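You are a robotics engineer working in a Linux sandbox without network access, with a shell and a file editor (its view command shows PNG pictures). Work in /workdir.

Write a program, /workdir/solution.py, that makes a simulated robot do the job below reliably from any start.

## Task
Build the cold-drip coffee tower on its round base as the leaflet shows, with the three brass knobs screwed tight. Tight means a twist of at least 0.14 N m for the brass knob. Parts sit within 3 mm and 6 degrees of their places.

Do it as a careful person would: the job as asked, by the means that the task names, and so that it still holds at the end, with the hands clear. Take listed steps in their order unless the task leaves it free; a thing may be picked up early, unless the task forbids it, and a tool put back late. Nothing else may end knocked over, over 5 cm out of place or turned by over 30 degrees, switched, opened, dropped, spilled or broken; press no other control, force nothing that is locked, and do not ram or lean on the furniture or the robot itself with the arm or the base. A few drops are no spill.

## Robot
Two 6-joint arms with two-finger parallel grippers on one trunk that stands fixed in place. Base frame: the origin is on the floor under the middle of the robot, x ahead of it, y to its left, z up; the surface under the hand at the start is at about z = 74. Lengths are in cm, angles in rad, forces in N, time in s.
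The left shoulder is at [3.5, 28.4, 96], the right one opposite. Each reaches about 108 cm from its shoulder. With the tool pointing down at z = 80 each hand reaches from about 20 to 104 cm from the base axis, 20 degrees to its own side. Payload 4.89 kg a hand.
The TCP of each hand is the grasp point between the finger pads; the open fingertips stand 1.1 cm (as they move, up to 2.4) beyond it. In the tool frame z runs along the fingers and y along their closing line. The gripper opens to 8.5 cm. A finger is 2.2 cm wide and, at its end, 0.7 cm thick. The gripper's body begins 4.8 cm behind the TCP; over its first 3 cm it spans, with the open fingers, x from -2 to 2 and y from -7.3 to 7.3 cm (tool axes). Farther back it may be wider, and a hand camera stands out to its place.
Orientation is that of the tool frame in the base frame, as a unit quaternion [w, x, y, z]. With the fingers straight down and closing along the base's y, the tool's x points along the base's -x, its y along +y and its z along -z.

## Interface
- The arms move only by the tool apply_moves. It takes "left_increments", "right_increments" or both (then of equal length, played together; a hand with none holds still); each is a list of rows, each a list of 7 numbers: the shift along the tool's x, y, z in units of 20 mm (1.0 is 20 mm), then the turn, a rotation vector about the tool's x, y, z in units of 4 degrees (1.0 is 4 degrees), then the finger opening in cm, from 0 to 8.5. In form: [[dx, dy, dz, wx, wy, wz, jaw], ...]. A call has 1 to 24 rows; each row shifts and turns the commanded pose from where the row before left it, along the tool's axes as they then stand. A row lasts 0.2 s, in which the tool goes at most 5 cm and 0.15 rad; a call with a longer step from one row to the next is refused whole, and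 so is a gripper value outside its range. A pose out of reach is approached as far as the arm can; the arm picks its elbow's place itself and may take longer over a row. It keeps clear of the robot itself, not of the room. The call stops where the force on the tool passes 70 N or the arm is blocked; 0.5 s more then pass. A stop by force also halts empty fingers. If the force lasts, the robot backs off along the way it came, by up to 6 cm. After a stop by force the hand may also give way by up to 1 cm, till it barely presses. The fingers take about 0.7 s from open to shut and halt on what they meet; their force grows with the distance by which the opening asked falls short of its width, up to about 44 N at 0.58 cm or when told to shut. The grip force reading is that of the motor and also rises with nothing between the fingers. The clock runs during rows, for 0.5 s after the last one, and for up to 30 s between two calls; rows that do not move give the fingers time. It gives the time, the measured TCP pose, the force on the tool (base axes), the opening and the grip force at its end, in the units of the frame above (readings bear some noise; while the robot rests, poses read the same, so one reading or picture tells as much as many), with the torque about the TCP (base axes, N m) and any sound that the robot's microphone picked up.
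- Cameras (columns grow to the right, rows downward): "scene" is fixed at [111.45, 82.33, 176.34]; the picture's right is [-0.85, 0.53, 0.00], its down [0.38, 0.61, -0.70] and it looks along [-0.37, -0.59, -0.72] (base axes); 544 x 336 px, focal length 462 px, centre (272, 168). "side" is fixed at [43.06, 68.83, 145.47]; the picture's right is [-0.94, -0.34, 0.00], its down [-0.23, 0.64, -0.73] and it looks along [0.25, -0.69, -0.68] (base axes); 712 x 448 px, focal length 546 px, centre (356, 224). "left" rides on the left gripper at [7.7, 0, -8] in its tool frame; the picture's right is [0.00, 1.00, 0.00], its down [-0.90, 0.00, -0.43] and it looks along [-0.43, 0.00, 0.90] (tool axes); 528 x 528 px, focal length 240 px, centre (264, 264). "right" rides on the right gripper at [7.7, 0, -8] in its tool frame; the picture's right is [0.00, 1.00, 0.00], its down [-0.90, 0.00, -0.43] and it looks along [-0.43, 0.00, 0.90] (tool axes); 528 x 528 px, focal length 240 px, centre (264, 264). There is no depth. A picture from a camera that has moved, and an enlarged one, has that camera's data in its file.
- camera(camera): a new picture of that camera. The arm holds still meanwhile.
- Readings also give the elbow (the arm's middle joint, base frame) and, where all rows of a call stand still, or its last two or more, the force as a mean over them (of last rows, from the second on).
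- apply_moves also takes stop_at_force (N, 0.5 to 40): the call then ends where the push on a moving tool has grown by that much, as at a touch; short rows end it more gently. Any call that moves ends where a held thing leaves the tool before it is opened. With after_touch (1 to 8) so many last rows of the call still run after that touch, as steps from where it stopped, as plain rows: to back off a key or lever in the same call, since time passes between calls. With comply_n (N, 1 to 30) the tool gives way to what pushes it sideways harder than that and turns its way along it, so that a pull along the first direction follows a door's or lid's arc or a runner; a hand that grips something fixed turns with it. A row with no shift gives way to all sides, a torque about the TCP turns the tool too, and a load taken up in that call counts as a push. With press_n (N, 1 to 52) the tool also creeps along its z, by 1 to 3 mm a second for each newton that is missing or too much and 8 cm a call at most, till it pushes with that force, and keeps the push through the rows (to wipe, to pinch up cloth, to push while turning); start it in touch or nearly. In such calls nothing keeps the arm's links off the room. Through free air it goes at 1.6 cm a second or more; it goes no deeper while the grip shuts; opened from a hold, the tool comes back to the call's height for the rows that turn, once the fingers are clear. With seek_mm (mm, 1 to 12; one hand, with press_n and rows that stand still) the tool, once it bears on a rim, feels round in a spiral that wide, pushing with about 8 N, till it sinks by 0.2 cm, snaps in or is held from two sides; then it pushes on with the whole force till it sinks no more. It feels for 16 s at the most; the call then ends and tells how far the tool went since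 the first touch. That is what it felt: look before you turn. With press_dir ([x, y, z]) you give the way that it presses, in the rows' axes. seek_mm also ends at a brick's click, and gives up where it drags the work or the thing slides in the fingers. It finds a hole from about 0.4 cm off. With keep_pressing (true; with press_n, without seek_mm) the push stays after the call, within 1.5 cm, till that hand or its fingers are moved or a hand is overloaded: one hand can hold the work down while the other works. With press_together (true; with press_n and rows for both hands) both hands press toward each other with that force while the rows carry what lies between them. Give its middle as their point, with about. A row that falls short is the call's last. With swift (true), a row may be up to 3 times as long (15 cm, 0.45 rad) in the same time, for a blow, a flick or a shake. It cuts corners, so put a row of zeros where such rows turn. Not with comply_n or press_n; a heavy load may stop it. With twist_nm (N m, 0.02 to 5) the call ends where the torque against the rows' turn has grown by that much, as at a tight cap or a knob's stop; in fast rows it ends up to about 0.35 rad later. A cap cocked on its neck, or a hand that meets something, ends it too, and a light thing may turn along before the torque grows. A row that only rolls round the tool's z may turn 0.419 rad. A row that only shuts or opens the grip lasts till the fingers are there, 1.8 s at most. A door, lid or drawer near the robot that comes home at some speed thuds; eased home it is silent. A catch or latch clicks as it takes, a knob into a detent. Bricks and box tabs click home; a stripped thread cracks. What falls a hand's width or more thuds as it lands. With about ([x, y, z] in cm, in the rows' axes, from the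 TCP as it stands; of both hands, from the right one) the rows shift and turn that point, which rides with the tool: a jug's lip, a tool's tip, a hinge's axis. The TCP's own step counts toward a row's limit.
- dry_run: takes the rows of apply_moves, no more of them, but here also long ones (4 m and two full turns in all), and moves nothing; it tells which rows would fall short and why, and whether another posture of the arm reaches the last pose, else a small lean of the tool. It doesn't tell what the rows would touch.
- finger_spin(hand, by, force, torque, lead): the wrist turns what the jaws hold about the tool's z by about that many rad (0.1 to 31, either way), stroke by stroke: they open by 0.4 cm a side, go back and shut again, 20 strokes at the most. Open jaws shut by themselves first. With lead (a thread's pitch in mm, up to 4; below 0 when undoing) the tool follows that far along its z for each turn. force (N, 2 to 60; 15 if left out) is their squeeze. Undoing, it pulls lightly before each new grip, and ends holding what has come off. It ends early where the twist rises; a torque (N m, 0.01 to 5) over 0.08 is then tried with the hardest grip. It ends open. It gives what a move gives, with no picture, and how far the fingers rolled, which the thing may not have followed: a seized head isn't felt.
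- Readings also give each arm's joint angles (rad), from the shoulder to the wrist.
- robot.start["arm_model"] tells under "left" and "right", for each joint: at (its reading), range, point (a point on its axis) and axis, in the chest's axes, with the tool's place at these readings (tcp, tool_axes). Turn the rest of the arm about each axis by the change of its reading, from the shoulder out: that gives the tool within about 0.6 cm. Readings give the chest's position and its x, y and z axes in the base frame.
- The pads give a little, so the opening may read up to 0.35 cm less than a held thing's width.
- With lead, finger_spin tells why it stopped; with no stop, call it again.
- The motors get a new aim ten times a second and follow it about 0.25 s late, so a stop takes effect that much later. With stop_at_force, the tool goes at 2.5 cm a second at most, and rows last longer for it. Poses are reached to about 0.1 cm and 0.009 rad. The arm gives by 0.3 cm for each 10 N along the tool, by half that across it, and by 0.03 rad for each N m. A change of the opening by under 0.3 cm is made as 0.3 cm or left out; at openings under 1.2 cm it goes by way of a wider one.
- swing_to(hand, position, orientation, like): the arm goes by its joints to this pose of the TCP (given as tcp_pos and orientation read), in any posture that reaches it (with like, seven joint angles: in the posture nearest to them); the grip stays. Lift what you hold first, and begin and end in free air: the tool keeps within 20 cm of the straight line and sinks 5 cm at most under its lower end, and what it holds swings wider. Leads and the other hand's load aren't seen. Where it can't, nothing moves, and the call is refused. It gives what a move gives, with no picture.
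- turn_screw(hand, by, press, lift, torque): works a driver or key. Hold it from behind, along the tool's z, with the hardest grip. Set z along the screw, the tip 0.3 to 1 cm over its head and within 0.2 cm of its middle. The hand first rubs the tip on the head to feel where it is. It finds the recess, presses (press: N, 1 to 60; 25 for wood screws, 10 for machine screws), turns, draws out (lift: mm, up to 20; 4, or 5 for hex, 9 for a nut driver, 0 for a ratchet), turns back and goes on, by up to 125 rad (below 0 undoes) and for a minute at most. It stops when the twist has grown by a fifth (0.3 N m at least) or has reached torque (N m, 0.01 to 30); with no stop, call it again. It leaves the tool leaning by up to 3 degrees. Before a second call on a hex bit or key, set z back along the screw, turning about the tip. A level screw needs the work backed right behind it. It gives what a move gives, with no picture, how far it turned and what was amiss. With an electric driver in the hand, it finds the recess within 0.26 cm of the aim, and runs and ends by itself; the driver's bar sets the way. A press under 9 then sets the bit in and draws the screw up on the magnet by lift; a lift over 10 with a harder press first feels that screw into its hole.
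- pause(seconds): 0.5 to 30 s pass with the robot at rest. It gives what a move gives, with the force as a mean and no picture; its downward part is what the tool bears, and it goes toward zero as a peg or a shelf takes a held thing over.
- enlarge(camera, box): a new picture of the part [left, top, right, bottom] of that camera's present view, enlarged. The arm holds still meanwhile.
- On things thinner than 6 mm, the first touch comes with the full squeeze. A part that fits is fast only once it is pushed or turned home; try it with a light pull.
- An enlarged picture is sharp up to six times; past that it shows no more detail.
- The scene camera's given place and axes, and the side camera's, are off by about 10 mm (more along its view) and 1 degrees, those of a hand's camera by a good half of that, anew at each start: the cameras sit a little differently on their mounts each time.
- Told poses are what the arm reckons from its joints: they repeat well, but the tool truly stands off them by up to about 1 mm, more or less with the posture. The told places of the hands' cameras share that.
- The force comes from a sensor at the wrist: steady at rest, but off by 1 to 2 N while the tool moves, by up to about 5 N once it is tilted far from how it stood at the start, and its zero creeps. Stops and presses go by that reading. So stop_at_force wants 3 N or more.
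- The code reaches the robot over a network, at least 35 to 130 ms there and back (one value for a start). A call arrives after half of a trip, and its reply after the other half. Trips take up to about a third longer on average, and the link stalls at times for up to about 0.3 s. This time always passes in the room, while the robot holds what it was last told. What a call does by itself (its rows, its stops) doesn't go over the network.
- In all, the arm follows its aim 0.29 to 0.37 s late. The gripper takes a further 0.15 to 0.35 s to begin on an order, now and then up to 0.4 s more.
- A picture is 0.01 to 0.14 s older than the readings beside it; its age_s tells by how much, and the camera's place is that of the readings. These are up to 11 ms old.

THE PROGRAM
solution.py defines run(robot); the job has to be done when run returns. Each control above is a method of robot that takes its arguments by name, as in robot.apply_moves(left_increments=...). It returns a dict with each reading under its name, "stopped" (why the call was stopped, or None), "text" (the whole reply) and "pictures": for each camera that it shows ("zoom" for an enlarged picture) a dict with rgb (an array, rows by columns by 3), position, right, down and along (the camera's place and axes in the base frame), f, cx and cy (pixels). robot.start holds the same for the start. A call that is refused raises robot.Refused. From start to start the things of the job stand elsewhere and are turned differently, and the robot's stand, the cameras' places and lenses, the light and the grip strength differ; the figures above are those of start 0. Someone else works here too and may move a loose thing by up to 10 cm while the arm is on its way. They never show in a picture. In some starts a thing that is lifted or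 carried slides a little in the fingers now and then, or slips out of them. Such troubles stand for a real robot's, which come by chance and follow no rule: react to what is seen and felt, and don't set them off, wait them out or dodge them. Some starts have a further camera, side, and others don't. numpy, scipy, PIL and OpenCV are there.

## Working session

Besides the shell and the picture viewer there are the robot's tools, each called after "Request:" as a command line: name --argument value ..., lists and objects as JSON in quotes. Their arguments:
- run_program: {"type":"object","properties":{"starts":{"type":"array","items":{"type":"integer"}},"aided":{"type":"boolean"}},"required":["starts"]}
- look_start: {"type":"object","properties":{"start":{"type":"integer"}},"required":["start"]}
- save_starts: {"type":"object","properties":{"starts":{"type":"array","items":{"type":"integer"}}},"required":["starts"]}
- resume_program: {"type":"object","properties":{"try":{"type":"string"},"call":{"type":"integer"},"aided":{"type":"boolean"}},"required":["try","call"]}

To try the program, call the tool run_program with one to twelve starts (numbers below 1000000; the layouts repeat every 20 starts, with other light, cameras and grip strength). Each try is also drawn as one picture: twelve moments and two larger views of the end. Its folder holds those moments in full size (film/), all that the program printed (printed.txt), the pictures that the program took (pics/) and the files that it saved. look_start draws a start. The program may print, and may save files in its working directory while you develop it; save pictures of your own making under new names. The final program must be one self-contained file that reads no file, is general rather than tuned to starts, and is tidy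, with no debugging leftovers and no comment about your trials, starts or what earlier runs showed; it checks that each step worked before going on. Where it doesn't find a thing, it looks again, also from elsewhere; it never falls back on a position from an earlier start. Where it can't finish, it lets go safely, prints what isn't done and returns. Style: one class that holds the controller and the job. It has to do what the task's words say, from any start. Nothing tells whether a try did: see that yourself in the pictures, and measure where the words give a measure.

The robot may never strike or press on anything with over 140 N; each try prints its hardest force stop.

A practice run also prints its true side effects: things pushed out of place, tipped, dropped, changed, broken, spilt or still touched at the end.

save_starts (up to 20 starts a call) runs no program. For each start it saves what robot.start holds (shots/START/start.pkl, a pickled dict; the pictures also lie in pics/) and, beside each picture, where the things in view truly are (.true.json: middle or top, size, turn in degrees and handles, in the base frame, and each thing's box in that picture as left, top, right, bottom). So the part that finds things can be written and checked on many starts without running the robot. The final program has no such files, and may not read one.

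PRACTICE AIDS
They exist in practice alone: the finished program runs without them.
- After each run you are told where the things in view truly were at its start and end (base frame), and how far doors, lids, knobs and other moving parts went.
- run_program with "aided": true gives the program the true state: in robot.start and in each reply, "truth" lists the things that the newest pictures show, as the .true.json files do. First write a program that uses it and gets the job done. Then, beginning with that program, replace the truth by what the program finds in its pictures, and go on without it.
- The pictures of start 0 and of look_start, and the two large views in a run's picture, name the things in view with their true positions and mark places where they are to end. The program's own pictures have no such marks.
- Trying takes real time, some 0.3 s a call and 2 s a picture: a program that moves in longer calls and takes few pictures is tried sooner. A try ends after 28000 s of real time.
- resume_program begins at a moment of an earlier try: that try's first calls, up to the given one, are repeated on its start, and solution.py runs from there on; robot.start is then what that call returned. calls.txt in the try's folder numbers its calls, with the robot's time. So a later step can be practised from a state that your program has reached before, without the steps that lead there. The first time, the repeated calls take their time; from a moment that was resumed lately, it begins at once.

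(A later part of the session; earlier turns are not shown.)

```bash
cd /workdir; cat src/40_hand.py; cat dev.py
```

```text
# ---------------------------------------------------------------- the arms

DOWN = np.diag([-1.0, 1.0, -1.0])   # the tool's axes with the fingers down and the camera toward the robot
SIDE = {"left": 1, "right": -1}
ARM_FOOT = {hand: np.array([6.0, 42.0 * SIDE[hand], 96.0]) for hand in HANDS}
UPPER_ARM, FOREARM, WRIST_OFFSET, WRIST_LINK, HAND_LENGTH = 42.5, 39.2, 13.3, 10.0, 24.2
WIDE_OPEN = 8.5


def tip_length(gap):
    """How far the fingertips stand beyond the TCP at an opening."""
    return np.sqrt(5.75 ** 2 - (gap / 2 - 0.55) ** 2) - 3.3


def tool_axes(yaw, tilt):
    """The tool turned about the vertical, with its fingers tilted forward about their closing line."""
    return turn(Z * yaw) @ turn(-Y * tilt) @ DOWN


def heading(hand, place):
    return bearing(place - ARM_FOOT[hand])


def steering(hand, pose):
    """A tool pose as place, lean and yaw, with the yaw counted so that the wrist never passes its stop."""
    axes, ahead = pose[:3, :3] @ DOWN, heading(hand, pose[:3, 3])
    yaw = ahead + wrap(2 * np.arctan2(*Rotation.from_matrix(axes).as_quat()[2:]) - ahead)
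    return np.array([*pose[:3, 3], *turn_vector(turn(-Z * yaw) @ axes)[:2], yaw])


def between(hand, start, end, step, eased=False):
    """The poses on the straight way from start to end, at most a step apart."""
    first, change = steering(hand, start), steering(hand, end) - steering(hand, start)
    steps = max(norm(change[:3]) / step, (norm(change[3:5]) + abs(change[5])) / 0.14, 1e-3)
    shares = np.linspace(0, 1, int(np.ceil(steps * (1.5 if eased else 1.0))) + 1)
    if eased:
        shares = shares ** 2 * (3 - 2 * shares)
    return [pose_of(v[:3], turn(Z * v[5]) @ turn([v[3], v[4], 0]) @ DOWN) for v in first + shares[:, None] * change]


def rows_through(poses, jaw):
    steps = [inverse(before) @ after for before, after in zip(poses, poses[1:])]
    return [[*(step[:3, 3] / 2).tolist(), *(np.degrees(turn_vector(step)) / 4).tolist(), jaw] for step in steps]


def arm_joints(hand, poses):
    """The joints from the wrist to the elbow for each tool pose, and the reach that the arm has to spare."""
    offset = SIDE[hand] * WRIST_OFFSET
    wrist = poses[:, :3, 3] - HAND_LENGTH * poses[:, :3, 2] - ARM_FOOT[hand]
    across = radial(bearing(wrist.T) + np.arcsin(np.clip(offset / norm(wrist[:, :2]), -1, 1)) + np.pi / 2)
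    link = wrist - WRIST_LINK * unit(np.cross(poses[:, :3, 2], across))
    end = link + offset * across
    span = norm(end)[:, None]
    along = (UPPER_ARM ** 2 - FOREARM ** 2 + span ** 2) / (2 * span)
    elbow = along * unit(end) + np.sqrt(np.maximum(UPPER_ARM ** 2 - along ** 2, 0)) * np.cross(unit(end), across)
    return ARM_FOOT[hand] + np.stack([wrist, link, end, elbow], 1), UPPER_ARM + FOREARM - span[:, 0]


def spare_reach(hand, poses):
    return arm_joints(hand, np.reshape(poses, (-1, 4, 4)))[1]


def hand_balls(gap):
    """Balls (x, y, z, radius) that fill the gripper and its camera, in the tool's frame."""
    tip, knuckle = tip_length(gap), 4.3 + gap / WIDE_OPEN
    half = [(x, gap / 2 + 0.65, tip - z, 0.65) for x in (-0.45, 0.45) for z in (0.65, 1.6, 2.6, 3.6)]
    half += [(0, gap / 2 + 1.4, tip - 5.0, 1.6), (0, knuckle, -6.3, 2.0), (0, knuckle, -8.5, 2.0), (0, 1.5, -6.9, 2.1)]
    middle = [(8.15, 0, -9.4, 2.5), (4.8, 0, -11, 2.0), (-4.1, 0, -9.7, 2.2)]
    middle += [(0, 0, -z, 4.2) for z in (11, 15, 19.5, 24, 27)]
    return np.vstack([half, np.multiply(half, (1, -1, 1, 1)), middle])


def arm_balls(hand, poses, gap, load=()):
    """The middles (poses x balls x 3) and radii of balls that fill an arm; load holds points in the tool's frame."""
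    poses = np.reshape(poses, (-1, 4, 4))
    balls = np.vstack([hand_balls(gap), *([*point, 0.2] for point in load)])
    middles = [balls[:, :3] @ poses[:, :3, :3].transpose(0, 2, 1) + poses[:, None, :3, 3]]
    joints = arm_joints(hand, poses)[0]
    for index, shares in enumerate(((0.5, 1.0, 1.3), (0.4, 0.8, 1.15), np.linspace(0.1, 1, 8))):
        middles.append(joints[:, index, None] + np.array(shares)[:, None] * np.diff(joints, axis=1)[:, index, None])
    middles = np.hstack(middles)
    return middles, np.append(balls[:, 3], np.full(middles.shape[1] - len(balls), 4.8))


def clearance(middles, radii, things, other_arm):
    """For each pose of an arm, the least gap between its balls and things, the table or the other arm."""
    gaps = np.where(radii > 1, middles[..., 2] - TABLE, np.inf)
    for thing in things:
        near = norm(middles - thing.pose[:3, 3]) < thing.form.radius + thing.form.height + 10
        gaps[near] = np.minimum(gaps[near], -depth_in(thing.form, carry(inverse(thing.pose), middles[near])))
    large = other_arm[1] > 1
    apart = cdist(middles.reshape(-1, 3), other_arm[0][0, large]) - other_arm[1][large] - 3.0
    return (np.minimum(gaps, apart.min(1).reshape(gaps.shape)) - radii).min(1)


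# ---------------------------------------------------------------- the leaflet

def hold(width, floor, depth, side=0.0):
    """A grip from above: how wide the part is there, how low on it a fingertip may reach, how far the tips
    reach past the middle of the grip, and how far that middle lies from the part's axis."""
    return Record(width=width, floor=floor, depth=depth, side=side)


SHELF_HOLD = hold(5.87, 0.2, 0.6, side=5.01)    # one finger in the middle hole and one on the rim
HOLDS = {
    "coaster": hold(5.8, 0.42, 0.35), "carafe": hold(5.7, 4.6, 1.3), "funnel": hold(5.6, 0.95, 0.4),
    "long post": hold(2.0, 10.7, 1.5), "middle shelf": SHELF_HOLD, "brew cylinder": hold(4.55, 5.8, 1.3),
    "basket": hold(5.0, 4.8, 1.3), "shower disk": hold(5.0, 0.87, 0.36), "short post": hold(2.0, 8.0, 1.3),
    "top shelf": SHELF_HOLD, "knob": hold(2.0, 0.3, 0.5), "flask": hold(5.75, 7.3, 1.3),
    "valve stem": hold(1.2, 10.7, 1.1), "flask lid": hold(5.7, 0.92, 0.45),
}


def step_of(name, support, seat, entry, socket=None):
    """A part goes with its foot at the height seat over its support's, and meets it from entry above that."""
    return Record(name=name, support=support, seat=seat, entry=entry, socket=socket)


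STEPS = [
    step_of("coaster", "base", 2.0, 0.4),
    step_of("carafe", "base", 3.2, 0.0),
    step_of("funnel", "carafe", 6.5, 0.8),
    *(step_of("long post", "base", 1.3, 1.1, angle) for angle in socket_angles(3)),
    step_of("middle shelf", "long post", 13.7, 1.0),
    step_of("brew cylinder", "middle shelf", -2.0, 3.4),
    step_of("basket", "brew cylinder", 3.0, 5.6),
    step_of("shower disk", "basket", 5.95, 0.75),
    *(step_of("short post", "middle shelf", 0.3, 1.1, angle + np.pi / 3) for angle in socket_angles(3)),
    step_of("top shelf", "short post", 10.6, 2.5),
    *(step_of("knob", "top shelf", 1.4, 1.1, angle) for angle in socket_angles(3)),
    step_of("flask", "top shelf", -0.6, 2.0),
    step_of("valve stem", "flask", 0.7, 3.3),
    step_of("flask lid", "flask", 9.2, 4.5),
]


def grip_pose(name, spin, tilt, side=1):
    """The tool's pose in a part's frame when it holds the part."""
    grip = HOLDS[name]
    middle = side * grip.side * Y + (grip.floor + grip.depth * np.cos(tilt) + 1.1 * np.sin(tilt)) * Z
    return upright(0 * Z, spin) @ pose_of(middle, tool_axes(0, tilt)) @ pose_of((grip.depth - tip_length(grip.width)) * Z)


def hover_height(name):
    """How far over its grip the hand is clear of a part."""
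    return SHAPES[name].height - HOLDS[name].floor + 2.0


def symmetry(form):
    """How many ways round a part fits its place; 0 for any way."""
    return form.sockets or 4 * bool(form.squares)


def opening(name):
    """The opening with which the fingers come down round a part."""
    return min(HOLDS[name].width + (1.6 if HOLDS[name].side else 2.2), WIDE_OPEN)


def carry_height(step):
    """How far over its seat a part is brought in from the side."""
    return 1.2 + (SHAPES["flask"].height - step.seat if step.name == "valve stem" else step.entry) + 0.8


def in_rack(name):
    return any(name == kind for kind, _ in RACK)


SURVEYS = ((57, 0), (66, -8), (48, 6))      # x and y of the rows of views over the table


# ================= development only
import pickle, time, traceback, base64, zlib
np.set_printoptions(precision=2, suppress=True, linewidth=200)
LOG = []; STATES = {}
class Spy:
    def __init__(s, robot):
        s.r, s.start, s.n = robot, robot.start, 0
        if 'left_orientation' not in s.start: s.start = pickle.loads(zlib.decompress(base64.b64decode(STATE[1])))['reading']
    def __getattr__(s, name):
        def f(**kw):
            t0 = time.time(); r = getattr(s.r, name)(**kw); s.n += 1; r['real'] = time.time() - t0
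            h = kw.get('hand') or ('left' if 'left_increments' in kw else 'right')
            LOG.append(('call', s.n, name, kw, {k: v for k, v in r.items() if k != 'pictures'}))
            extra = [l for l in r['text'].split('\n') if not any(l.startswith(p) for p in ('t:', 'left_', 'right_', 'chest', 'left joints', 'right joints'))]
            if name != 'enlarge' and (r['stopped'] or extra or name != 'apply_moves' or 'press_n' in kw):
                print('   #%d %s %s z%.2f F%s gap%.2f %s %s' % (s.n, name[:6], {k: v for k, v in kw.items() if 'incr' not in k and k != 'press_dir'}, r[h + '_tcp_pos'][2], r[h + '_ft_force'], r[h + '_finger_gap'], (r['stopped'] or '')[:18], ' | '.join(e for e in extra if 'changed by as much' not in e)[:400]))
            return r
        return f
_fit = fit
def fit(views, form, pose, prior, *a, **k):
    out = _fit(views, form, pose, prior, *a, **k)
    if QUIET[0] == 0 and views:
        name = next((n for n in SHAPES if SHAPES[n] is form), '?')
        LOG.append(('fit', [dict((x, y) for x, y in vars(v).items() if x != 'image') for v in views], name, pose, out, prior, a, k.get('frame'), [(t.name, t.pose) for t in k.get('screens', ())]))
        d = out[0] @ inverse(pose)
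        print('      fit %s %s q%.2f d%s r%s' % (name, [v.n for v in views], out[1], (out[0][:3, 3] - pose[:3, 3]) * 10, np.degrees(turn_vector(d)).round(1)))
    return out
QUIET = [0]
def hush(name):
    f = getattr(TowerBuilder, name)
    def g(self, *a, **k):
        QUIET[0] += 1
        try: return f(self, *a, **k)
        finally: QUIET[0] -= 1
    setattr(TowerBuilder, name, g)
for _n in ('find_base', 'identify'): hush(_n)
class Dev(TowerBuilder):
    def look(self, *a, **k):
        v = TowerBuilder.look(self, *a, **k); v.n = self.robot.n
        LOG.append(('view', dict((x, y) for x, y in vars(v).items() if x != 'image')))
        return v
    def identify(self, views, grid):
        before = list(self.loose); d = TowerBuilder.identify(self, views, grid)
        print('identify', [v.n for v in views], ' '.join('%s%s%.2f' % (p.name[:5], p.pose[:2, 3].round(1), p.trust) for p in self.loose if not any(p is q for q in before)), 'MISSING', self.missing(), [(p.name, p.pose[:2, 3].round(), round(p.trust, 2)) for p in d[:3]])
        return d
    def calibrate(self, hand, *a):
        b = TowerBuilder.calibrate(self, hand, *a); print('calib', hand, b.pose[:3, 3], '%.2f' % b.trust); return b
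    def plan(self, step):
        t = time.time(); p = TowerBuilder.plan(self, step); s = steering(p.hand, p.part.pose @ p.grip); e = steering(p.hand, self.seat(step) @ upright(0 * Z, p.turn) @ p.grip)
        print('== %s #%d t%.0f %s grade %.1f pick %s lean %s yaw %.0f place yaw %.0f (%.1fs)' % (step.name, self.robot.n, self.reading['t'], p.hand, p.grade, s[:3].round(1), np.degrees(s[3:5]).round(), np.degrees(s[5]), np.degrees(e[5]), time.time() - t))
        return p
    def do(self, step):
        STATES[self.robot.n] = pickle.dumps({k: slim(v) for k, v in vars(self).items() if k not in ('robot',) and k != 'reading'} | {'reading': {k: v for k, v in self.reading.items() if k != 'pictures'}})
        TowerBuilder.do(self, step)
    def feel_down(self, hand, *a):
        ok = TowerBuilder.feel_down(self, hand, *a)
        if self.held[hand]: print('      over seat %.2f' % self.height_over_seat(hand, STEPS[len(self.tower) - 1]))
        return ok
    def set_jaw(self, hand, o):
        if self.held[hand]: print('      release over seat %.2f' % self.height_over_seat(hand, STEPS[len(self.tower) - 1]))
        TowerBuilder.set_jaw(self, hand, o)
        if o == 0: print('      gap %.2f F%s' % (self.gap(hand), self.reading[hand + '_ft_force']))
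def slim(v):
    if isinstance(v, list): return [slim(x) for x in v]
    if isinstance(v, Record) and hasattr(v, 'form'): return Record(**{**vars(v), 'form': None})
    return v
TERSE = False; STATE = None; LAST = 99
def run(robot):
    b = Dev(Spy(robot)); t = time.time()
    try:
        if STATE:
            n, blob = STATE; b.robot.n = n; 
            vars(b).update(pickle.loads(zlib.decompress(base64.b64decode(blob))))
            for p in b.things(): p.form = SHAPES[p.name]
            for step in STEPS[len(b.tower) - 1:LAST]: b.do(step)
        elif LAST < 99:
            b.find_parts(b.find_base())
            for step in STEPS[:LAST]: b.do(step)
        else: b.build()
    except Exception: print(traceback.format_exc())
    print('calls', b.robot.n, 'real %.0f s' % (time.time() - t), 'cpu %.0f' % time.process_time())
    pickle.dump((LOG, STATES), open('log.pkl', 'wb')); print('\n' * 30 if TERSE else '')
```

```bash
cd /workdir; cat src/50_builder.py
```

```text
# ---------------------------------------------------------------- the job

SURE = 0.3              # the trust from which a sighting counts
MARGIN = 2.5            # kept from everything on the way
STANDING = (0.4, 0.4, 0.01, 1e-4, 1e-4, 0.05)   # priors for fit
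SHIFTED = (0.3, 0.3, 0.3, 1e-4, 1e-4, 1e-4)


def pose_in(picture):
    axes = np.array([picture["right"], picture["down"], picture["along"]]).T
    return pose_of(picture["position"], Rotation.from_matrix(axes).as_matrix())


def ball_round(middle, radius):
    return middle + radius * np.vstack([np.eye(3), -np.eye(3)])


def viewpoint(hand, target, yaw, elevation, distance):
    """The tool pose from which a hand's camera faces a target; lower, if the arm cannot reach that."""
    for elevation in np.arange(elevation, 0, -0.05):
        axes = tool_axes(yaw, np.pi / 2 - CAMERA_PITCH - elevation)
        eye = target - distance * (np.cos(elevation) * radial(yaw) - np.sin(elevation) * Z)
        pose = pose_of(eye - axes @ CAMERA_PLACE, axes)
        if spare_reach(hand, pose)[0] > 1.5:
            break
    return pose


class TowerBuilder:
    """Finds the parts with the hand cameras and sets them one by one: one hand works, the other watches."""

    def __init__(self, robot):
        self.robot, self.reading = robot, robot.start
        self.aim = {hand: self.tool(hand) for hand in HANDS}
        self.jaw = dict.fromkeys(HANDS, WIDE_OPEN)
        self.held = dict.fromkeys(HANDS)
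        self.mount = dict.fromkeys(HANDS, np.eye(4))
        self.table_tint = {}
        self.middle = np.array([self.aim[hand][1, 3] for hand in HANDS]).mean()
        self.tower, self.loose, self.rack, self.mistaken = [], [], [], []

    # ------------------------------------------------------------ moving

    def tool(self, hand):
        w, *vector = self.reading[hand + "_orientation"]
        return pose_of(self.reading[hand + "_tcp_pos"], Rotation.from_quat([*vector, w]).as_matrix())

    def gap(self, hand):
        return min(self.reading[hand + "_finger_gap"], WIDE_OPEN)

    def play(self, hand, poses, **options):
        """Takes a hand through poses, the first of which is its present aim; tells whether nothing stopped it."""
        rows = rows_through([*poses, poses[-1]], self.jaw[hand])
        for first in range(0, len(rows), 24):
            self.reading = self.robot.apply_moves(**{hand + "_increments": rows[first:first + 24]}, **options)
            if self.reading["stopped"]:
                self.aim[hand] = self.tool(hand)
                return False
        self.aim[hand] = poses[-1]
        return True

    def move(self, hand, *goals):
        """Moves a hand through free air on straight legs."""
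        poses = [self.aim[hand]]
        for goal in goals:
            poses += between(hand, poses[-1], goal, 4.5, eased=True)[1:]
        if not self.play(hand, poses):
            raise RuntimeError(f"the {hand} arm was stopped on its way ({self.reading['stopped']})")
        miss = inverse(self.tool(hand)) @ self.aim[hand]
        if norm(miss[:3, 3]) > 0.15 or norm(turn_vector(miss)) > 0.012:
            self.aim[hand] = self.tool(hand)

    def rise(self, hand, height):
        self.move(hand, shifted(self.aim[hand], height * Z))

    def feel_down(self, hand, depth, step, force):
        """Lowers a hand by depth, or till it touches something; tells whether it went all the way."""
        poses = between(hand, self.aim[hand], shifted(self.aim[hand], -depth * Z), step)
        return self.play(hand, poses, stop_at_force=force)

    def set_jaw(self, hand, opening):
        self.jaw[hand] = float(min(opening, WIDE_OPEN))
        self.play(hand, [self.aim[hand]])

    def things(self):
        return self.tower + self.loose + self.rack

    def balls(self, hand):
        return arm_balls(hand, self.tool(hand), self.gap(hand))

    def travel(self, hand, goal):
        """Takes a hand to a pose by the lowest way that keeps well clear of everything."""
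        part, ends, ways = self.held[hand], (self.aim[hand], goal), []
        load = carry(part.in_tool, part.form.edges[::9, :3]) if part else ()
        lowest = min(end[2, 3] for end in ends)
        for level, pull in product(lowest + np.arange(0, 45, 4), (0, 8, 16)):
            lifts = [max(level - end[2, 3], 0) for end in ends]
            vias = [shifted(end, lift * Z - pull * radial(heading(hand, end[:3, 3])))
                    for end, lift in zip(ends, lifts) if lift]
            stops = [ends[0], *vias, goal]
            poses = np.array([p for a, b in zip(stops, stops[1:]) for p in between(hand, a, b, 2.0)])
            gaps = clearance(*arm_balls(hand, poses, self.gap(hand), load), self.things(), self.balls(OTHER[hand]))
            wanted = np.min([gaps[i] - 0.1 + 0.25 * norm(poses[:, :3, 3] - poses[i, :3, 3]) for i in (0, -1)], 0)
            reach = spare_reach(hand, poses)
            slack = min((gaps - np.minimum(wanted, MARGIN)).min(), 3 * (reach.min() - min(1.0, reach[0], reach[-1])))
            ways.append((slack, stops[1:]))
            if slack >= 0:
                break
        slack, stops = max(ways, key=lambda way: way[0])
        if slack < -1.5:
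            raise RuntimeError(f"there is no clear way for the {hand} hand")
        self.move(hand, *stops)

    def watch(self, hand, height):
        """Puts a hand out of the way, at its own side, where its camera faces the tower at a height."""
        pose = self.watch_pose(hand, height)
        if norm(pose[:3, 3] - self.aim[hand][:3, 3]) > 3:
            self.jaw[hand] = WIDE_OPEN
            self.travel(hand, pose)

    # ------------------------------------------------------------ looking

    def look(self, hand, points=None, box=(0, 0, PICTURE_SIZE, PICTURE_SIZE)):
        """A view from a hand's camera, enlarged to take in points or a box of its picture."""
        if points is not None:
            eye = Record(pose=self.tool(hand) @ CAMERA @ self.mount[hand], f=FOCAL_LENGTH, middle=PICTURE_SIZE / 2)
            pixels = np.clip(project(eye, points), 0, PICTURE_SIZE)
            size = int(np.clip(np.ptp(pixels, axis=0).max(), PICTURE_SIZE / 6, PICTURE_SIZE))
            corner = np.clip((pixels.min(0) + pixels.max(0) - size) // 2, 0, PICTURE_SIZE - size)
            box = (*corner, *(corner + size))
        picture = self.robot.enlarge(camera=hand, box=[int(edge) for edge in box])["pictures"]["zoom"]
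        return Record(hand=hand, image=colour_planes(picture["rgb"]), told=pose_in(picture),
                      pose=pose_in(picture) @ self.mount[hand], f=picture["f"],
                      middle=np.array([picture["cx"], picture["cy"]]), tool=self.tool(hand), gap=self.gap(hand),
                      other_arm=self.balls(OTHER[hand]), table=self.table_tint.get(hand))

    def survey(self, x, y):
        """Views of the whole table from high above, in a row across it."""
        def station(offset):
            return pose_of((x, self.middle + y + offset, TABLE + 51), tool_axes(0, 0.14))

        views = []
        self.travel("left", station(38))
        for hand, offsets in (("right", (-12, -30, -48)), ("left", (38, 22, 6))):
            for offset in offsets:
                self.travel(hand, station(offset))
                views.append(self.look(hand, box=(110, 0, 418, 308)))
            tint = self.table_tint.setdefault(hand, table_tint(views[-3:]))
            for view in views[-3:]:
                view.table = tint
        return views

    def whole_table(self):
        return level_grid((70, self.middle - 5), (38, 72))

    def find_base(self):
        """Finds the base and calibrates both hand cameras on it; returns the views of the table."""
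        for x, y in SURVEYS:
            views = self.survey(x, y)
            rough = {hand: sightings_of([view for view in views if view.hand == hand], "base", self.whole_table(), TABLE, 3)
                     for hand in HANDS}
            if all(found and found[0][0] > SURE for found in rough.values()):
                bases = [self.calibrate(hand, rough[hand][0][1], views) for hand in HANDS]
                if all(base.trust > 0.6 for base in bases) and norm(bases[0].pose[:3, 3] - bases[1].pose[:3, 3]) < 0.6:
                    self.tower, self.middle = bases[1:], bases[1].pose[1, 3]
                    return views
        raise RuntimeError("the base was not found")

    def calibrate(self, hand, rough, survey):
        top = np.array([*rough[:2, 3], TABLE + SHAPES["base"].height])
        views = showing([view for view in survey if view.hand == hand], SHAPES["base"], rough)
        for yaw, elevation, distance in ((-1.3, 1.12, 32), (0, 0.8, 36), (0, 1.33, 32), (1.3, 1.12, 32)):
            self.travel(hand, viewpoint(hand, top, heading(hand, top) + yaw * SIDE[hand], elevation, distance))
            views.append(self.look(hand, top + 10.5 * radial(socket_angles(12))))
        self.travel(hand, pose_of((55, top[1] + 36 * SIDE[hand], TABLE + 42), DOWN))
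        self.mount[hand], pose, quality = fit_mount(views, rough)
        for view in survey:
            view.pose = view.told @ self.mount[view.hand]
        return part_at("base", upright([*pose[:2, 3], TABLE], yaw_of(pose)), quality)

    def missing(self):
        """The parts of the steps to come whose places are not known."""
        names = [step.name for step in STEPS[len(self.tower) - 1:]]
        for part in self.loose:
            names.remove(part.name)
        return names

    def is_free(self, part):
        rim = carry(part.pose, (part.form.radius - 0.6) * radial(socket_angles(12)) + part.form.height / 2 * Z)
        return all(norm(rim[:, :2] - thing.pose[:2, 3]).min() > thing.form.radius / (1.42 if thing.form.squares else 1)
                   for thing in self.things() if thing.name != "rack" or not in_rack(part.name))

    def identify(self, views, grid):
        """Notes the missing parts that views show in a grid; returns doubtful sightings of the rest."""
        names = set(self.missing())
        found = [part_at(name, pose, trust) for name in names if not in_rack(name)
                 for trust, pose in sightings_of(views, name, grid, TABLE, 6)]
        if any(map(in_rack, names)):
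            blocks, parts = rack_parts(views, grid)
            found += parts
            if sum(part.trust > SURE + 0.1 for part in parts) >= min(4, sum(map(in_rack, self.missing()))):
                self.rack = blocks
        doubtful = []
        for part in sorted(found, key=lambda part: -part.trust):
            if part.name in self.missing() and self.is_free(part):
                again = any(name == part.name and norm(place - part.pose[:3, 3]) < 1 for name, place in self.mistaken)
                sure = part.trust > SURE + 0.2 * again and (self.rack or not in_rack(part.name))
                (self.loose if sure else doubtful).append(part)
        return doubtful

    def look_near(self, place, radius):
        """Looks at a patch of the table from two sides and notes the missing parts in it."""
        hand, views = "left" if place[1] > self.middle else "right", []
        target = np.array([*place[:2], TABLE + 4])
        self.watch(OTHER[hand], TABLE + 20)
        for yaw in (-0.5, 0.5):
            self.travel(hand, viewpoint(hand, target, heading(hand, target) + yaw, 1.15, 46))
            views.append(self.look(hand, ball_round(target, radius + 3)))
        self.identify(views, level_grid(place[:2], (radius, radius)))

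    def find_parts(self, views=None):
        """Looks till all parts of the steps to come are found."""
        for x, y in SURVEYS:
            if self.missing():
                doubtful = self.identify(views or self.survey(x, y), self.whole_table())
                for part in doubtful[:8]:
                    if part.name in self.missing() and self.is_free(part):
                        self.look_near(part.pose[:3, 3], 20 if in_rack(part.name) else part.form.radius + 6)
                views = None

    def refit(self, hand, part):
        """Takes a close look at a loose part; tells whether it is still there."""
        middle = carry(part.pose, part.form.height / 2 * Z)
        view = self.look(hand, ball_round(middle, max(part.form.radius, part.form.height / 2) + 1.5))
        screens = [thing for thing in self.things() if thing is not part]
        prior = (0.4, 0.4, 0.1, 0.02, 0.02, 0.05) if part.form.sockets else STANDING
        pose, part.trust = fit([view], part.form, part.pose, prior, screens=screens)
        if part.trust > SURE:
            part.pose = pose
        return part.trust > SURE

    # ------------------------------------------------------------ planning

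    def supports(self, step):
        return [part for part in self.tower if part.name == step.support]

    def seat(self, step):
        """The pose in which a step's part is to end, as its supports now stand."""
        supports = self.supports(step)
        if len(supports) == 1:
            place = step.seat * Z + (0 if step.socket is None else SOCKET_RADIUS * radial(step.socket))
            return supports[0].pose @ upright(place, step.socket or 0.0)
        tops = np.array([carry(post.pose, step.seat * Z) for post in supports])
        spokes = (tops - tops.mean(0)) @ (1, 1j, 0) * np.exp(-1j * socket_angles(3))
        return upright(tops.mean(0), np.angle(spokes.sum()))

    def grade(self, hand, poses, rise, gap, things):
        """How good tool poses are, each with the pose that lies rise above it; below zero they will not do."""
        poses = np.array(poses)
        above = poses + rise * np.outer(np.eye(4)[2], np.eye(4)[3])
        watcher = arm_balls(OTHER[hand], self.parked[OTHER[hand]], WIDE_OPEN)
        room = np.minimum(*(clearance(*arm_balls(hand, p, gap), things, watcher) for p in (poses, above)))
        reach = np.minimum(spare_reach(hand, poses), spare_reach(hand, above))
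        twist = np.abs([steering(hand, pose)[5] - 0.7 * heading(hand, pose[:3, 3]) for pose in poses])
        fault = np.min([room - 0.25, reach - 1.0, 2.0 - twist], 0)
        return np.where(fault < 0, fault, 4 + 1.5 * np.minimum(room, 1.8) + 0.4 * np.minimum(reach, 4) - twist)

    def plan(self, step):
        """Chooses the part, the hand, the grip and the way round for a step."""
        form, grip, seat, plans = SHAPES[step.name], HOLDS[step.name], self.seat(step), []
        self.parked = {hand: self.watch_pose(hand, seat[2, 3]) for hand in HANDS}
        spins, turns = socket_angles(4 if form.squares else 18), socket_angles(symmetry(form) or 18)
        tilts = (0.0,) if step.name == "knob" else np.radians([0, 8, 16, 24, 32, 40])
        for tilt, hand, part in product(tilts, HANDS, self.loose):
            if part.name != step.name or any(plan.grade > 6.5 - 4 * tilt for plan in plans):
                continue
            grips = [grip_pose(step.name, spin, tilt, side) for spin in spins for side in ((1, -1) if grip.side else (1,))]
            others = [thing for thing in self.things() if thing is not part]
            picks = self.grade(hand, [part.pose @ g for g in grips], hover_height(step.name), opening(step.name), others)
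            for index in np.argsort(-picks)[:6 if symmetry(form) else 1]:
                places = self.grade(hand, [seat @ upright(0 * Z, a) @ grips[index] for a in turns],
                                    carry_height(step), grip.width + 1.0, others)
                worst = min(picks[index], places.max())
                grade = worst if worst < 0 else (picks[index] + places.max()) / 2 - 4 * tilt
                plans.append(Record(grade=grade, hand=hand, part=part, grip=grips[index], turn=turns[places.argmax()]))
        best = max(plans, key=lambda plan: plan.grade)
        if best.grade < 0:
            raise RuntimeError(f"neither hand can take the {step.name} to its place")
        return best

    # ------------------------------------------------------------ handling

    def pick(self, plan):
        """Takes a part; tells whether it is in the hand."""
        hand, part, grip = plan.hand, plan.part, HOLDS[plan.part.name]
        height = hover_height(part.name)
        self.jaw[hand] = opening(part.name)
        self.travel(hand, shifted(part.pose @ plan.grip, height * Z))
        if not self.refit(hand, part):
            return False
        self.move(hand, shifted(part.pose @ plan.grip, height * Z))
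        arrived = self.feel_down(hand, height, 0.5, 6.0) and self.refit(hand, part)
        if arrived and norm((part.pose @ plan.grip - self.tool(hand))[:3, 3]) < 0.6:
            self.move(hand, part.pose @ plan.grip)
            self.set_jaw(hand, 0.0)
            if abs(self.gap(hand) - grip.width) < 0.4:
                part.in_tool, part.grip = inverse(plan.grip), plan.grip
                self.held[hand] = part
                self.loose = [other for other in self.loose if other is not part]
                self.rise(hand, 4.0)
                return True
            self.set_jaw(hand, opening(part.name))
        self.rise(hand, height)
        return False

    def measure(self, hand, step):
        """Finds the held part and its supports in one picture from each hand."""
        part, supports = self.held[hand], self.supports(step)
        part.pose = self.tool(hand) @ part.in_tool
        points = [carry(thing.pose, thing.form.edges[:, :3]) for thing in [part, *supports]]
        points = np.vstack([p + nudge for p in points for nudge in ball_round(0, 0.8)])
        own, side = self.look(hand, points), self.look(OTHER[hand], points)
        shifts = []
        for support in supports:
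            screens = [thing for thing in self.tower if thing is not support] + [part]
            support.pose, support.trust = fit([own], support.form, support.pose, STANDING, (0.3, 0.2, 0.15, 0.1, 0.1), screens=screens)
            pose, _ = fit([side], support.form, support.pose, SHIFTED, (0.4, 0.3, 0.2, 0.15, 0.1), screens=screens)
            shifts.append(support.pose[:3, 3] - pose[:3, 3])
        side.pose = shifted(side.pose, np.mean(shifts, 0))
        pads = self.tool(hand) @ pose_of((tip_length(self.gap(hand)) - HOLDS[part.name].depth) * Z)
        prior = (0.3, 0.1, 0.3, 0.01, 0.03, 0.03 if part.form.sockets else 0.005)
        part.pose, part.trust = fit([own, side], part.form, part.pose, prior, frame=pads, screens=self.tower)
        part.in_tool = inverse(self.tool(hand)) @ part.pose

    def align(self, hand, step, height):
        """Brings the held part upright over its seat, by sight."""
        part = self.held[hand]
        for _ in range(4):
            self.measure(hand, step)
            goal = shifted(self.seat(step), height * Z)
            off = yaw_of(inverse(goal) @ part.pose)
            goal = goal @ upright(0 * Z, off - wrap(off, 2 * np.pi / symmetry(part.form)) if symmetry(part.form) else off)
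            error = inverse(part.pose) @ goal
            self.move(hand, goal @ inverse(part.pose) @ self.aim[hand])
            if norm(error[:3, 3]) < 0.25 and norm(turn_vector(error)) < 0.02:
                return

    def height_over_seat(self, hand, step):
        return (self.tool(hand) @ self.held[hand].in_tool)[2, 3] - self.seat(step)[2, 3]

    def place(self, plan, step):
        hand, part = plan.hand, plan.part
        goal = self.seat(step) @ upright(0 * Z, plan.turn) @ inverse(part.in_tool)
        self.travel(hand, shifted(goal, carry_height(step) * Z))
        if carry_height(step) > step.entry + 3:
            self.align(hand, step, carry_height(step))
            self.feel_down(hand, carry_height(step) - step.entry - 1.2, 0.5, 4.0)
        for _ in range(3):
            self.align(hand, step, step.entry + 1.2)
            self.feel_down(hand, step.entry + 1.5, 0.15, 5.0)
            if self.height_over_seat(hand, step) < 0.25 or part.name == "knob":
                break
            self.rise(hand, step.entry + 1.2 - self.height_over_seat(hand, step))
        if part.name == "knob":
            self.screw(hand, step)
        else:
            self.press(hand)
        part.pose = self.seat(step)
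        self.set_jaw(hand, HOLDS[part.name].width + 1.0)
        self.held[hand] = None
        self.tower.append(part)
        self.rise(hand, hover_height(part.name))
        self.check(hand, part)

    def press(self, hand):
        down = (-Z @ self.aim[hand][:3, :3]).tolist()
        self.play(hand, [self.aim[hand]] * 5, press_n=12.0, press_dir=down)
        self.aim[hand] = self.tool(hand)

    def screw(self, hand, step):
        for _ in range(2):
            self.reading = self.robot.finger_spin(hand=hand, by=31.0, force=15.0, torque=0.2, lead=1.0)
            self.aim[hand] = self.tool(hand)

    def check(self, hand, part):
        middle = carry(part.pose, part.form.height / 2 * Z)
        view = self.look(hand, ball_round(middle, max(part.form.radius, part.form.height / 2) + 1.5))
        screens = [thing for thing in self.tower if thing is not part]
        part.pose, part.trust = fit([view], part.form, part.pose, STANDING, screens=screens)

    def watch_pose(self, hand, height):
        target = np.array([*self.tower[0].pose[:2, 3], height])
        above = max(14.0, TABLE + 29 - height)
        return viewpoint(hand, target, -1.3 * SIDE[hand], np.arctan2(above, 33), np.hypot(above, 33))

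    def do(self, step):
        for _ in range(4):
            if not any(part.name == step.name for part in self.loose):
                break
            plan = self.plan(step)
            self.watch(OTHER[plan.hand], self.seat(step)[2, 3])
            if self.pick(plan):
                self.place(plan, step)
                return
            self.loose = [part for part in self.loose if part is not plan.part]
            self.mistaken.append((step.name, plan.part.pose[:3, 3]))
            self.look_near(plan.part.pose[:3, 3], 13 + plan.part.form.radius)
            self.find_parts()
        raise RuntimeError(f"the {step.name} was not found or could not be taken")

    def build(self):
        self.find_parts(self.find_base())
        for step in STEPS:
            self.do(step)
        for hand in HANDS:
            self.watch(hand, TABLE + 30)


def run(robot):
    TowerBuilder(robot).build()
```

```bash
cd /workdir; cat lg.py; ls runs; ls start0/pics; cat dv.py | head -50
```

```text
from dv import *
def load(run):
    L,S=pickle.load(open(f'/workdir/runs/{run}/log.pkl','rb')); return L,S
import functools,os
@functools.cache
def paths(run):
    ns=[e[1] for e in load(run)[0] if e[0]=='call' and e[2]=='enlarge']
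    fs=sorted(glob.glob(f'/workdir/runs/{run}/pics/*_zoom.png'),key=lambda f:int(os.path.basename(f).split('_')[0]))
    if len(fs)!=len(ns): print('count',len(fs),len(ns))
    return dict(zip(ns[::-1],fs[::-1]))
def path_of(run,n): return paths(run)[n]
def view_of(run,d):
    v=Record(**d); v.rgb=np.array(Image.open(path_of(run,v.n)).convert('RGB')); v.image=colour_planes(v.rgb); return v
def views(run,L): return {e[1]['n']:e[1] for e in L if e[0]=='view'}
def show(run,ns,w=None,cols=4,scale=1):
    L,S=load(run); ims=[]
    for n in ns:
        fs=[e for e in L if e[0]=='fit' and any(v['n']==n for v in e[1])]
        if not fs: ims.append(view_of(run,views(run,L)[n]).rgb); continue
        a=None
        for e in fs:
            v=view_of(run,[v for v in e[1] if v['n']==n][0])
            if a is not None: v.rgb=a
            a=draw(v,[(SHAPES[e[2]],e[4][0])],1,[part_at(*t) for t in e[8]])
        ims.append(a)
    grid([i[::-1,::-1] for i in ims],min(cols,len(ims)),w=w)
if __name__=='__main__':
    import sys; show(sys.argv[1],[int(x) for x in sys.argv[2:]],cols=3 if len(sys.argv)<9 else 4,w=None if len(sys.argv)<9 else 440)
002_start0
003_start0
004_start0
005_start0
006_start0
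007_start0
008_start0
008_start105
008_start126
008_start147
008_start21
008_start42
008_start63
008_start84
009_start105
009_start126
009_start147
009_start168
009_start189
009_start21
009_start210
009_start231
009_start252
009_start42
009_start63
009_start84
010_start1
011_start1
012_start1
013_start1
000_left.json
000_left.png
000_right.json
000_right.png
000_scene.json
000_scene.png
000_side.json
000_side.png
import glob,pickle,time
from PIL import Image
exec(''.join(open(f).read() for f in sorted(glob.glob('/workdir/src/*.py')) if int(f.split('/')[-1][:2])<50))
def mkview(h,r,pic,mount=np.eye(4)):
    q=r[h+'_orientation']; tool=pose_of(r[h+'_tcp_pos'],Rotation.from_quat([*q[1:],q[0]]).as_matrix())
    told=pose_of(pic['position'],Rotation.from_matrix(np.array([pic['right'],pic['down'],pic['along']]).T).as_matrix())
    return Record(other_arm=(np.zeros((1,1,3)),np.zeros(1)),hand=h,image=colour_planes(pic['rgb']),rgb=pic['rgb'],told=told,pose=told@mount,f=pic['f'],middle=np.array([pic['cx'],pic['cy']]),tool=tool,gap=min(8.5,r[h+'_finger_gap']))
def draw(view,items,scale=1,screens=()):
    a=view.rgb if hasattr(view,'rgb') else (np.clip(np.exp(view.image[...,:1])-12,0,255).repeat(3,2)).astype(np.uint8)
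    a=cv2.resize(a,None,fx=scale,fy=scale,interpolation=cv2.INTER_CUBIC)
    for form,pose in items:
        P,_,_=seen_edges(view,form,pose,screens)
        for u,v in project(view,P)*scale:
            if 0<=u<a.shape[1] and 0<=v<a.shape[0]: a[int(v):int(v)+1+(scale>1),int(u):int(u)+1+(scale>1)]=(0,255,0)
    return a
def grid(ims,n,path='/workdir/v/a.png',w=None):
    ims=[cv2.resize(i,(w,w),interpolation=cv2.INTER_AREA) if w else i for i in ims]
    while len(ims)%n: ims.append(ims[0]*0)
    Image.fromarray(np.vstack([np.hstack(ims[i:i+n]) for i in range(0,len(ims),n)])).save(path)
np.set_printoptions(precision=2,suppress=True,linewidth=170)
TN={'tower base':'base','cork coaster':'coaster','drip carafe':'carafe','funnel lid':'funnel','coffee basket':'basket','water flask':'flask'}
def tposes(T):
    o={}
    for x in T:
        n=TN.get(x['name'],x['name'])
        if n in SHAPES: o.setdefault(n,[]).append(upright(np.array(x['centre'])-SHAPES[n].height/2*Z,np.radians(x['yaw']+90)))
    return o
```

View /workdir/start0/pics/000_side.png

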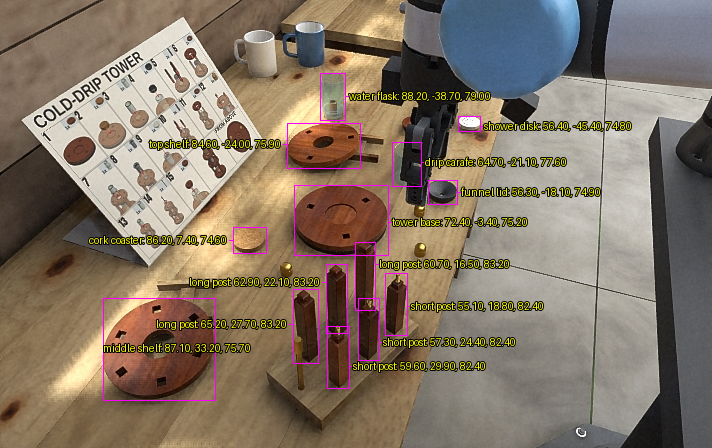

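```bash
cd /workdir; cat /tmp/o.py | cut -c1-300 | tail -50; cut -c1-220 runs/013_start1/printed.txt | head -90
```

```text
STATE = (337, 'eJzlWgtYTFvfH7oREpJ7psitGk33XGZtuYxL0oUkpaaammGaSTNDruWSODa9MS5xpCgncQhFolmhkJBLqVw76BQxJaJS+daePeNUzmF6X9/zPs/37adnpvnt3/6v/+X3X3uvmRWhvkubTpEfaySjcDUWN1hC/KPOYweKJLg+XxwcsoLm4y8IZdOCxTwRlxUaylohwbv7hLL9BXyhKFTsL5LslOAacqYE1+IHkJSdklmUSMnkTn6SKImrZNSsTrPUZ6lvknC0cI0A0YoQNnFR50A7yZbN5
def screw(self, hand, step):
    o = OTHER[hand]; part = self.held[hand]
    def peek(tag):
        seat = self.seat(step)
        r = self.robot.enlarge(camera=o, box=BOX[0]) if BOX else None
        if r is None:
            eye = Record(pose=self.tool(o) @ CAMERA @ self.mount[o], f=240, middle=264); u, v = project(eye, seat[:3, 3] + Z)
            BOX.append([int(u - 44), int(v - 44), int(u + 44), int(v + 44)]); r = self.robot.enlarge(camera=o, box=BOX[0])
        print(tag, self.robot.n, [x for x in r.get('truth', []) if 'knob' in x['name']])
    def roll(angle, n, **kw):
        rows = [[0, 0, 0, 0, 0, float(np.degrees(angle / n) / 4), self.jaw[hand]]] * n + [[0, 0, 0, 0, 0, 0, self.jaw[hand]]] * 2
        self.reading = self.robot.apply_moves(**{hand + '_increments': rows}, **kw); r = self.reading
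        print('roll %.1f t%.1f over %.3f M%s F%s j6 %.2f gap %.2f %s' % (angle, r['t'], self.height_over_seat(hand, step), r[hand + '_moment'], r[hand + '_ft_force'], r[hand + '_joint angles'][6], self.gap(hand), r['stopped']), r['real'])
        self.aim[hand] = self.tool(hand); return r['stopped']
    BOX = []
    peek('start')
    self.set_jaw(hand, 1.85)
    st = roll(2.5, 7, press_n=2.0, twist_nm=0.12)
    for k in range(9):
        if st: break
        self.set_jaw(hand, 3.0); roll(-5.0, 13); peek(k); self.set_jaw(hand, 1.85)
        st = roll(5.0, 13, press_n=2.0, twist_nm=0.12)
    self.set_jaw(hand, 3.0); roll(0.001, 1); peek('end')
    self.reading = self.robot.finger_spin(hand=hand, by=6.0, force=15.0, torque=0.2, lead=1.0); print(self.reading['t'], self.reading['real'])
    self.aim[hand] = self.tool(hand); peek('spun')
Dev.screw = screw
== knob #337 t589 left grade 6.6 pick [68.1 12.8 76.7] lean [ 0. -0.] yaw -60 place yaw -33 (0.0s)
      fit knob [340] q0.76 d[0.3  0.15 0.  ] r[-0.  0.  0.]
      fit knob [343] q0.84 d[ 0.27 -0.11  0.  ] r[ 0. -0.  0.]
      gap 2.06 F[0.4, -0.4, 0.6]
      fit top shelf [348] q0.94 d[0.14 1.11 0.  ] r[-0.   0.   0.2]
      fit top shelf [349] q0.95 d[-0.11 -1.28 -0.8 ] r[ 0. -0. -0.]
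      fit knob [348, 349] q0.85 d[-0.31  0.19  0.59] r[ 0. -0. -0.]
      fit top shelf [351] q0.91 d[0.1  0.06 0.  ] r[-0.   0.   0.1]
      fit top shelf [352] q0.95 d[-0.18 -1.4  -0.78] r[ 0. -0. -0.]
      fit knob [351, 352] q0.84 d[ 0.24 -0.06  0.07] r[ 0.1  0.1 -0. ]
   #354 apply_ {'stop_at_force': 5.0} z104.59 F[0.3, -0.1, 1.4] gap2.06 stopped in row 16  
      over seat 0.63
start 355 []
      release over seat 0.63
   #357 apply_ {'press_n': 2.0, 'twist_nm': 0.12} z104.55 F[0.5, 0.0, 0.5] gap2.06  
roll 2.5 t622.6 over 0.591 M[-0.01, -0.01, -0.01] F[0.5, 0.0, 0.5] j6 -2.61 gap 2.06 None 11.541285037994385
      release over seat 0.59
roll -5.0 t628.0 over 0.550 M[0.01, -0.04, -0.01] F[-0.1, -0.1, 0.5] j6 2.40 gap 3.01 None 2.2712244987487793
0 360 []
      release over seat 0.55
   #362 apply_ {'press_n': 2.0, 'twist_nm': 0.12} z104.44 F[0.1, 0.6, 3.3] gap2.06  
roll 5.0 t633.6 over 0.480 M[-0.08, -0.01, 0.0] F[0.1, 0.6, 3.3] j6 -2.61 gap 2.06 None 15.53124213218689
      release over seat 0.48
roll -5.0 t638.8 over 0.401 M[-0.08, -0.01, -0.01] F[0.0, 0.4, 0.7] j6 2.39 gap 2.97 None 2.425820827484131
1 365 []
      release over seat 0.40
   #367 apply_ {'press_n': 2.0, 'twist_nm': 0.12} z104.29 F[-0.4, -0.1, 3.1] gap2.06  
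roll 5.0 t644.6 over 0.330 M[-0.01, -0.1, 0.02] F[-0.4, -0.1, 3.1] j6 -2.61 gap 2.06 None 17.224541664123535
      release over seat 0.33
roll -5.0 t649.7 over 0.281 M[0.0, -0.05, -0.01] F[-0.2, -0.1, 0.5] j6 2.39 gap 3.04 None 2.2656490802764893
2 370 []
      release over seat 0.28
   #372 apply_ {'press_n': 2.0, 'twist_nm': 0.12} z104.16 F[0.1, -0.1, 2.7] gap2.03  
roll 5.0 t655.4 over 0.200 M[0.01, -0.02, 0.01] F[0.1, -0.1, 2.7] j6 -2.62 gap 2.03 None 16.66569447517395
      release over seat 0.20
roll -5.0 t660.5 over 0.151 M[0.03, -0.02, 0.0] F[-0.1, -0.3, 0.1] j6 2.39 gap 3.01 None 2.2980809211730957
3 375 []
      release over seat 0.15
   #377 apply_ {'press_n': 2.0, 'twist_nm': 0.12} z104.04 F[-0.1, 0.1, 2.7] gap2.03  
roll 5.0 t666.1 over 0.081 M[-0.01, -0.05, 0.0] F[-0.1, 0.1, 2.7] j6 -2.61 gap 2.03 None 17.388740062713623
      release over seat 0.08
roll -5.0 t671.2 over 0.021 M[0.0, 0.0, -0.03] F[0.2, 0.0, 0.0] j6 2.39 gap 2.97 None 2.3850314617156982
4 380 []
      release over seat 0.02
   #382 apply_ {'press_n': 2.0, 'twist_nm': 0.12} z103.91 F[-0.1, 0.2, 3.2] gap2.06  
roll 5.0 t677.8 over -0.050 M[-0.02, 0.0, 0.0] F[-0.1, 0.2, 3.2] j6 -2.61 gap 2.06 None 22.078453540802002
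      release over seat -0.05
roll -5.0 t682.9 over -0.120 M[-0.02, 0.02, 0.0] F[0.3, 0.2, 0.4] j6 2.39 gap 3.04 None 2.4468319416046143
5 385 []
      release over seat -0.12
   #387 apply_ {'press_n': 2.0, 'twist_nm': 0.12} z103.76 F[-0.1, 0.2, 3.1] gap2.03  
roll 5.0 t688.5 over -0.200 M[-0.02, -0.03, 0.01] F[-0.1, 0.2, 3.1] j6 -2.61 gap 2.03 None 18.444645643234253
      release over seat -0.20
roll -5.0 t693.6 over -0.310 M[-0.05, 0.02, 0.0] F[0.2, 0.3, 0.4] j6 2.39 gap 2.97 None 2.522979974746704
6 390 []
      release over seat -0.31
   #392 apply_ {'press_n': 2.0, 'twist_nm': 0.12} z103.59 F[0.2, -0.1, 2.9] gap2.03  
roll 5.0 t699.2 over -0.370 M[0.01, 0.03, 0.04] F[0.2, -0.1, 2.9] j6 -2.61 gap 2.03 None 19.655203104019165
      release over seat -0.37
roll -5.0 t704.1 over -0.400 M[0.0, 0.04, -0.01] F[0.3, 0.0, 0.3] j6 2.40 gap 3.01 None 8.201200246810913
7 395 []
      release over seat -0.40
   #397 apply_ {'press_n': 2.0, 'twist_nm': 0.12} z103.69 F[-0.5, -0.5, 1.9] gap2.03 stopped in row 3 ( stopped in row 3 (left hand): the torque grew by the amount asked; the commanded pose is now the measured one
roll 5.0 t707.0 over -0.269 M[-0.22, -0.06, -0.19] F[-0.5, -0.5, 1.9] j6 1.89 gap 2.03 stopped in row 3 (left hand): the torque grew by the amount asked; the commanded pose is now the measured one 6.12861442565918
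      release over seat -0.27
roll 0.0 t709.7 over -0.300 M[-0.07, -0.06, -0.01] F[-0.3, 0.4, 0.3] j6 1.91 gap 3.01 None 0.861539363861084
end 400 []
   #401 finger {'hand': 'left', 'by': 6.0, 'force': 15.0, 'torque': 0.2, 'lead': 1.0} z103.76 F[0.0, 0.4, 0.1] gap3.25 the twist at the w fingers rolled: 0.209 | strokes: 2 | stopped: the twist at the wrist rose to the t
723.7 38.61780667304993
spun 402 []
      release over seat -0.20
      fit knob [405] q0.82 d[-0.24 -0.4  -0.  ] r[ 0. -0. -0.]
calls 405 real 322 s cpu 2
```

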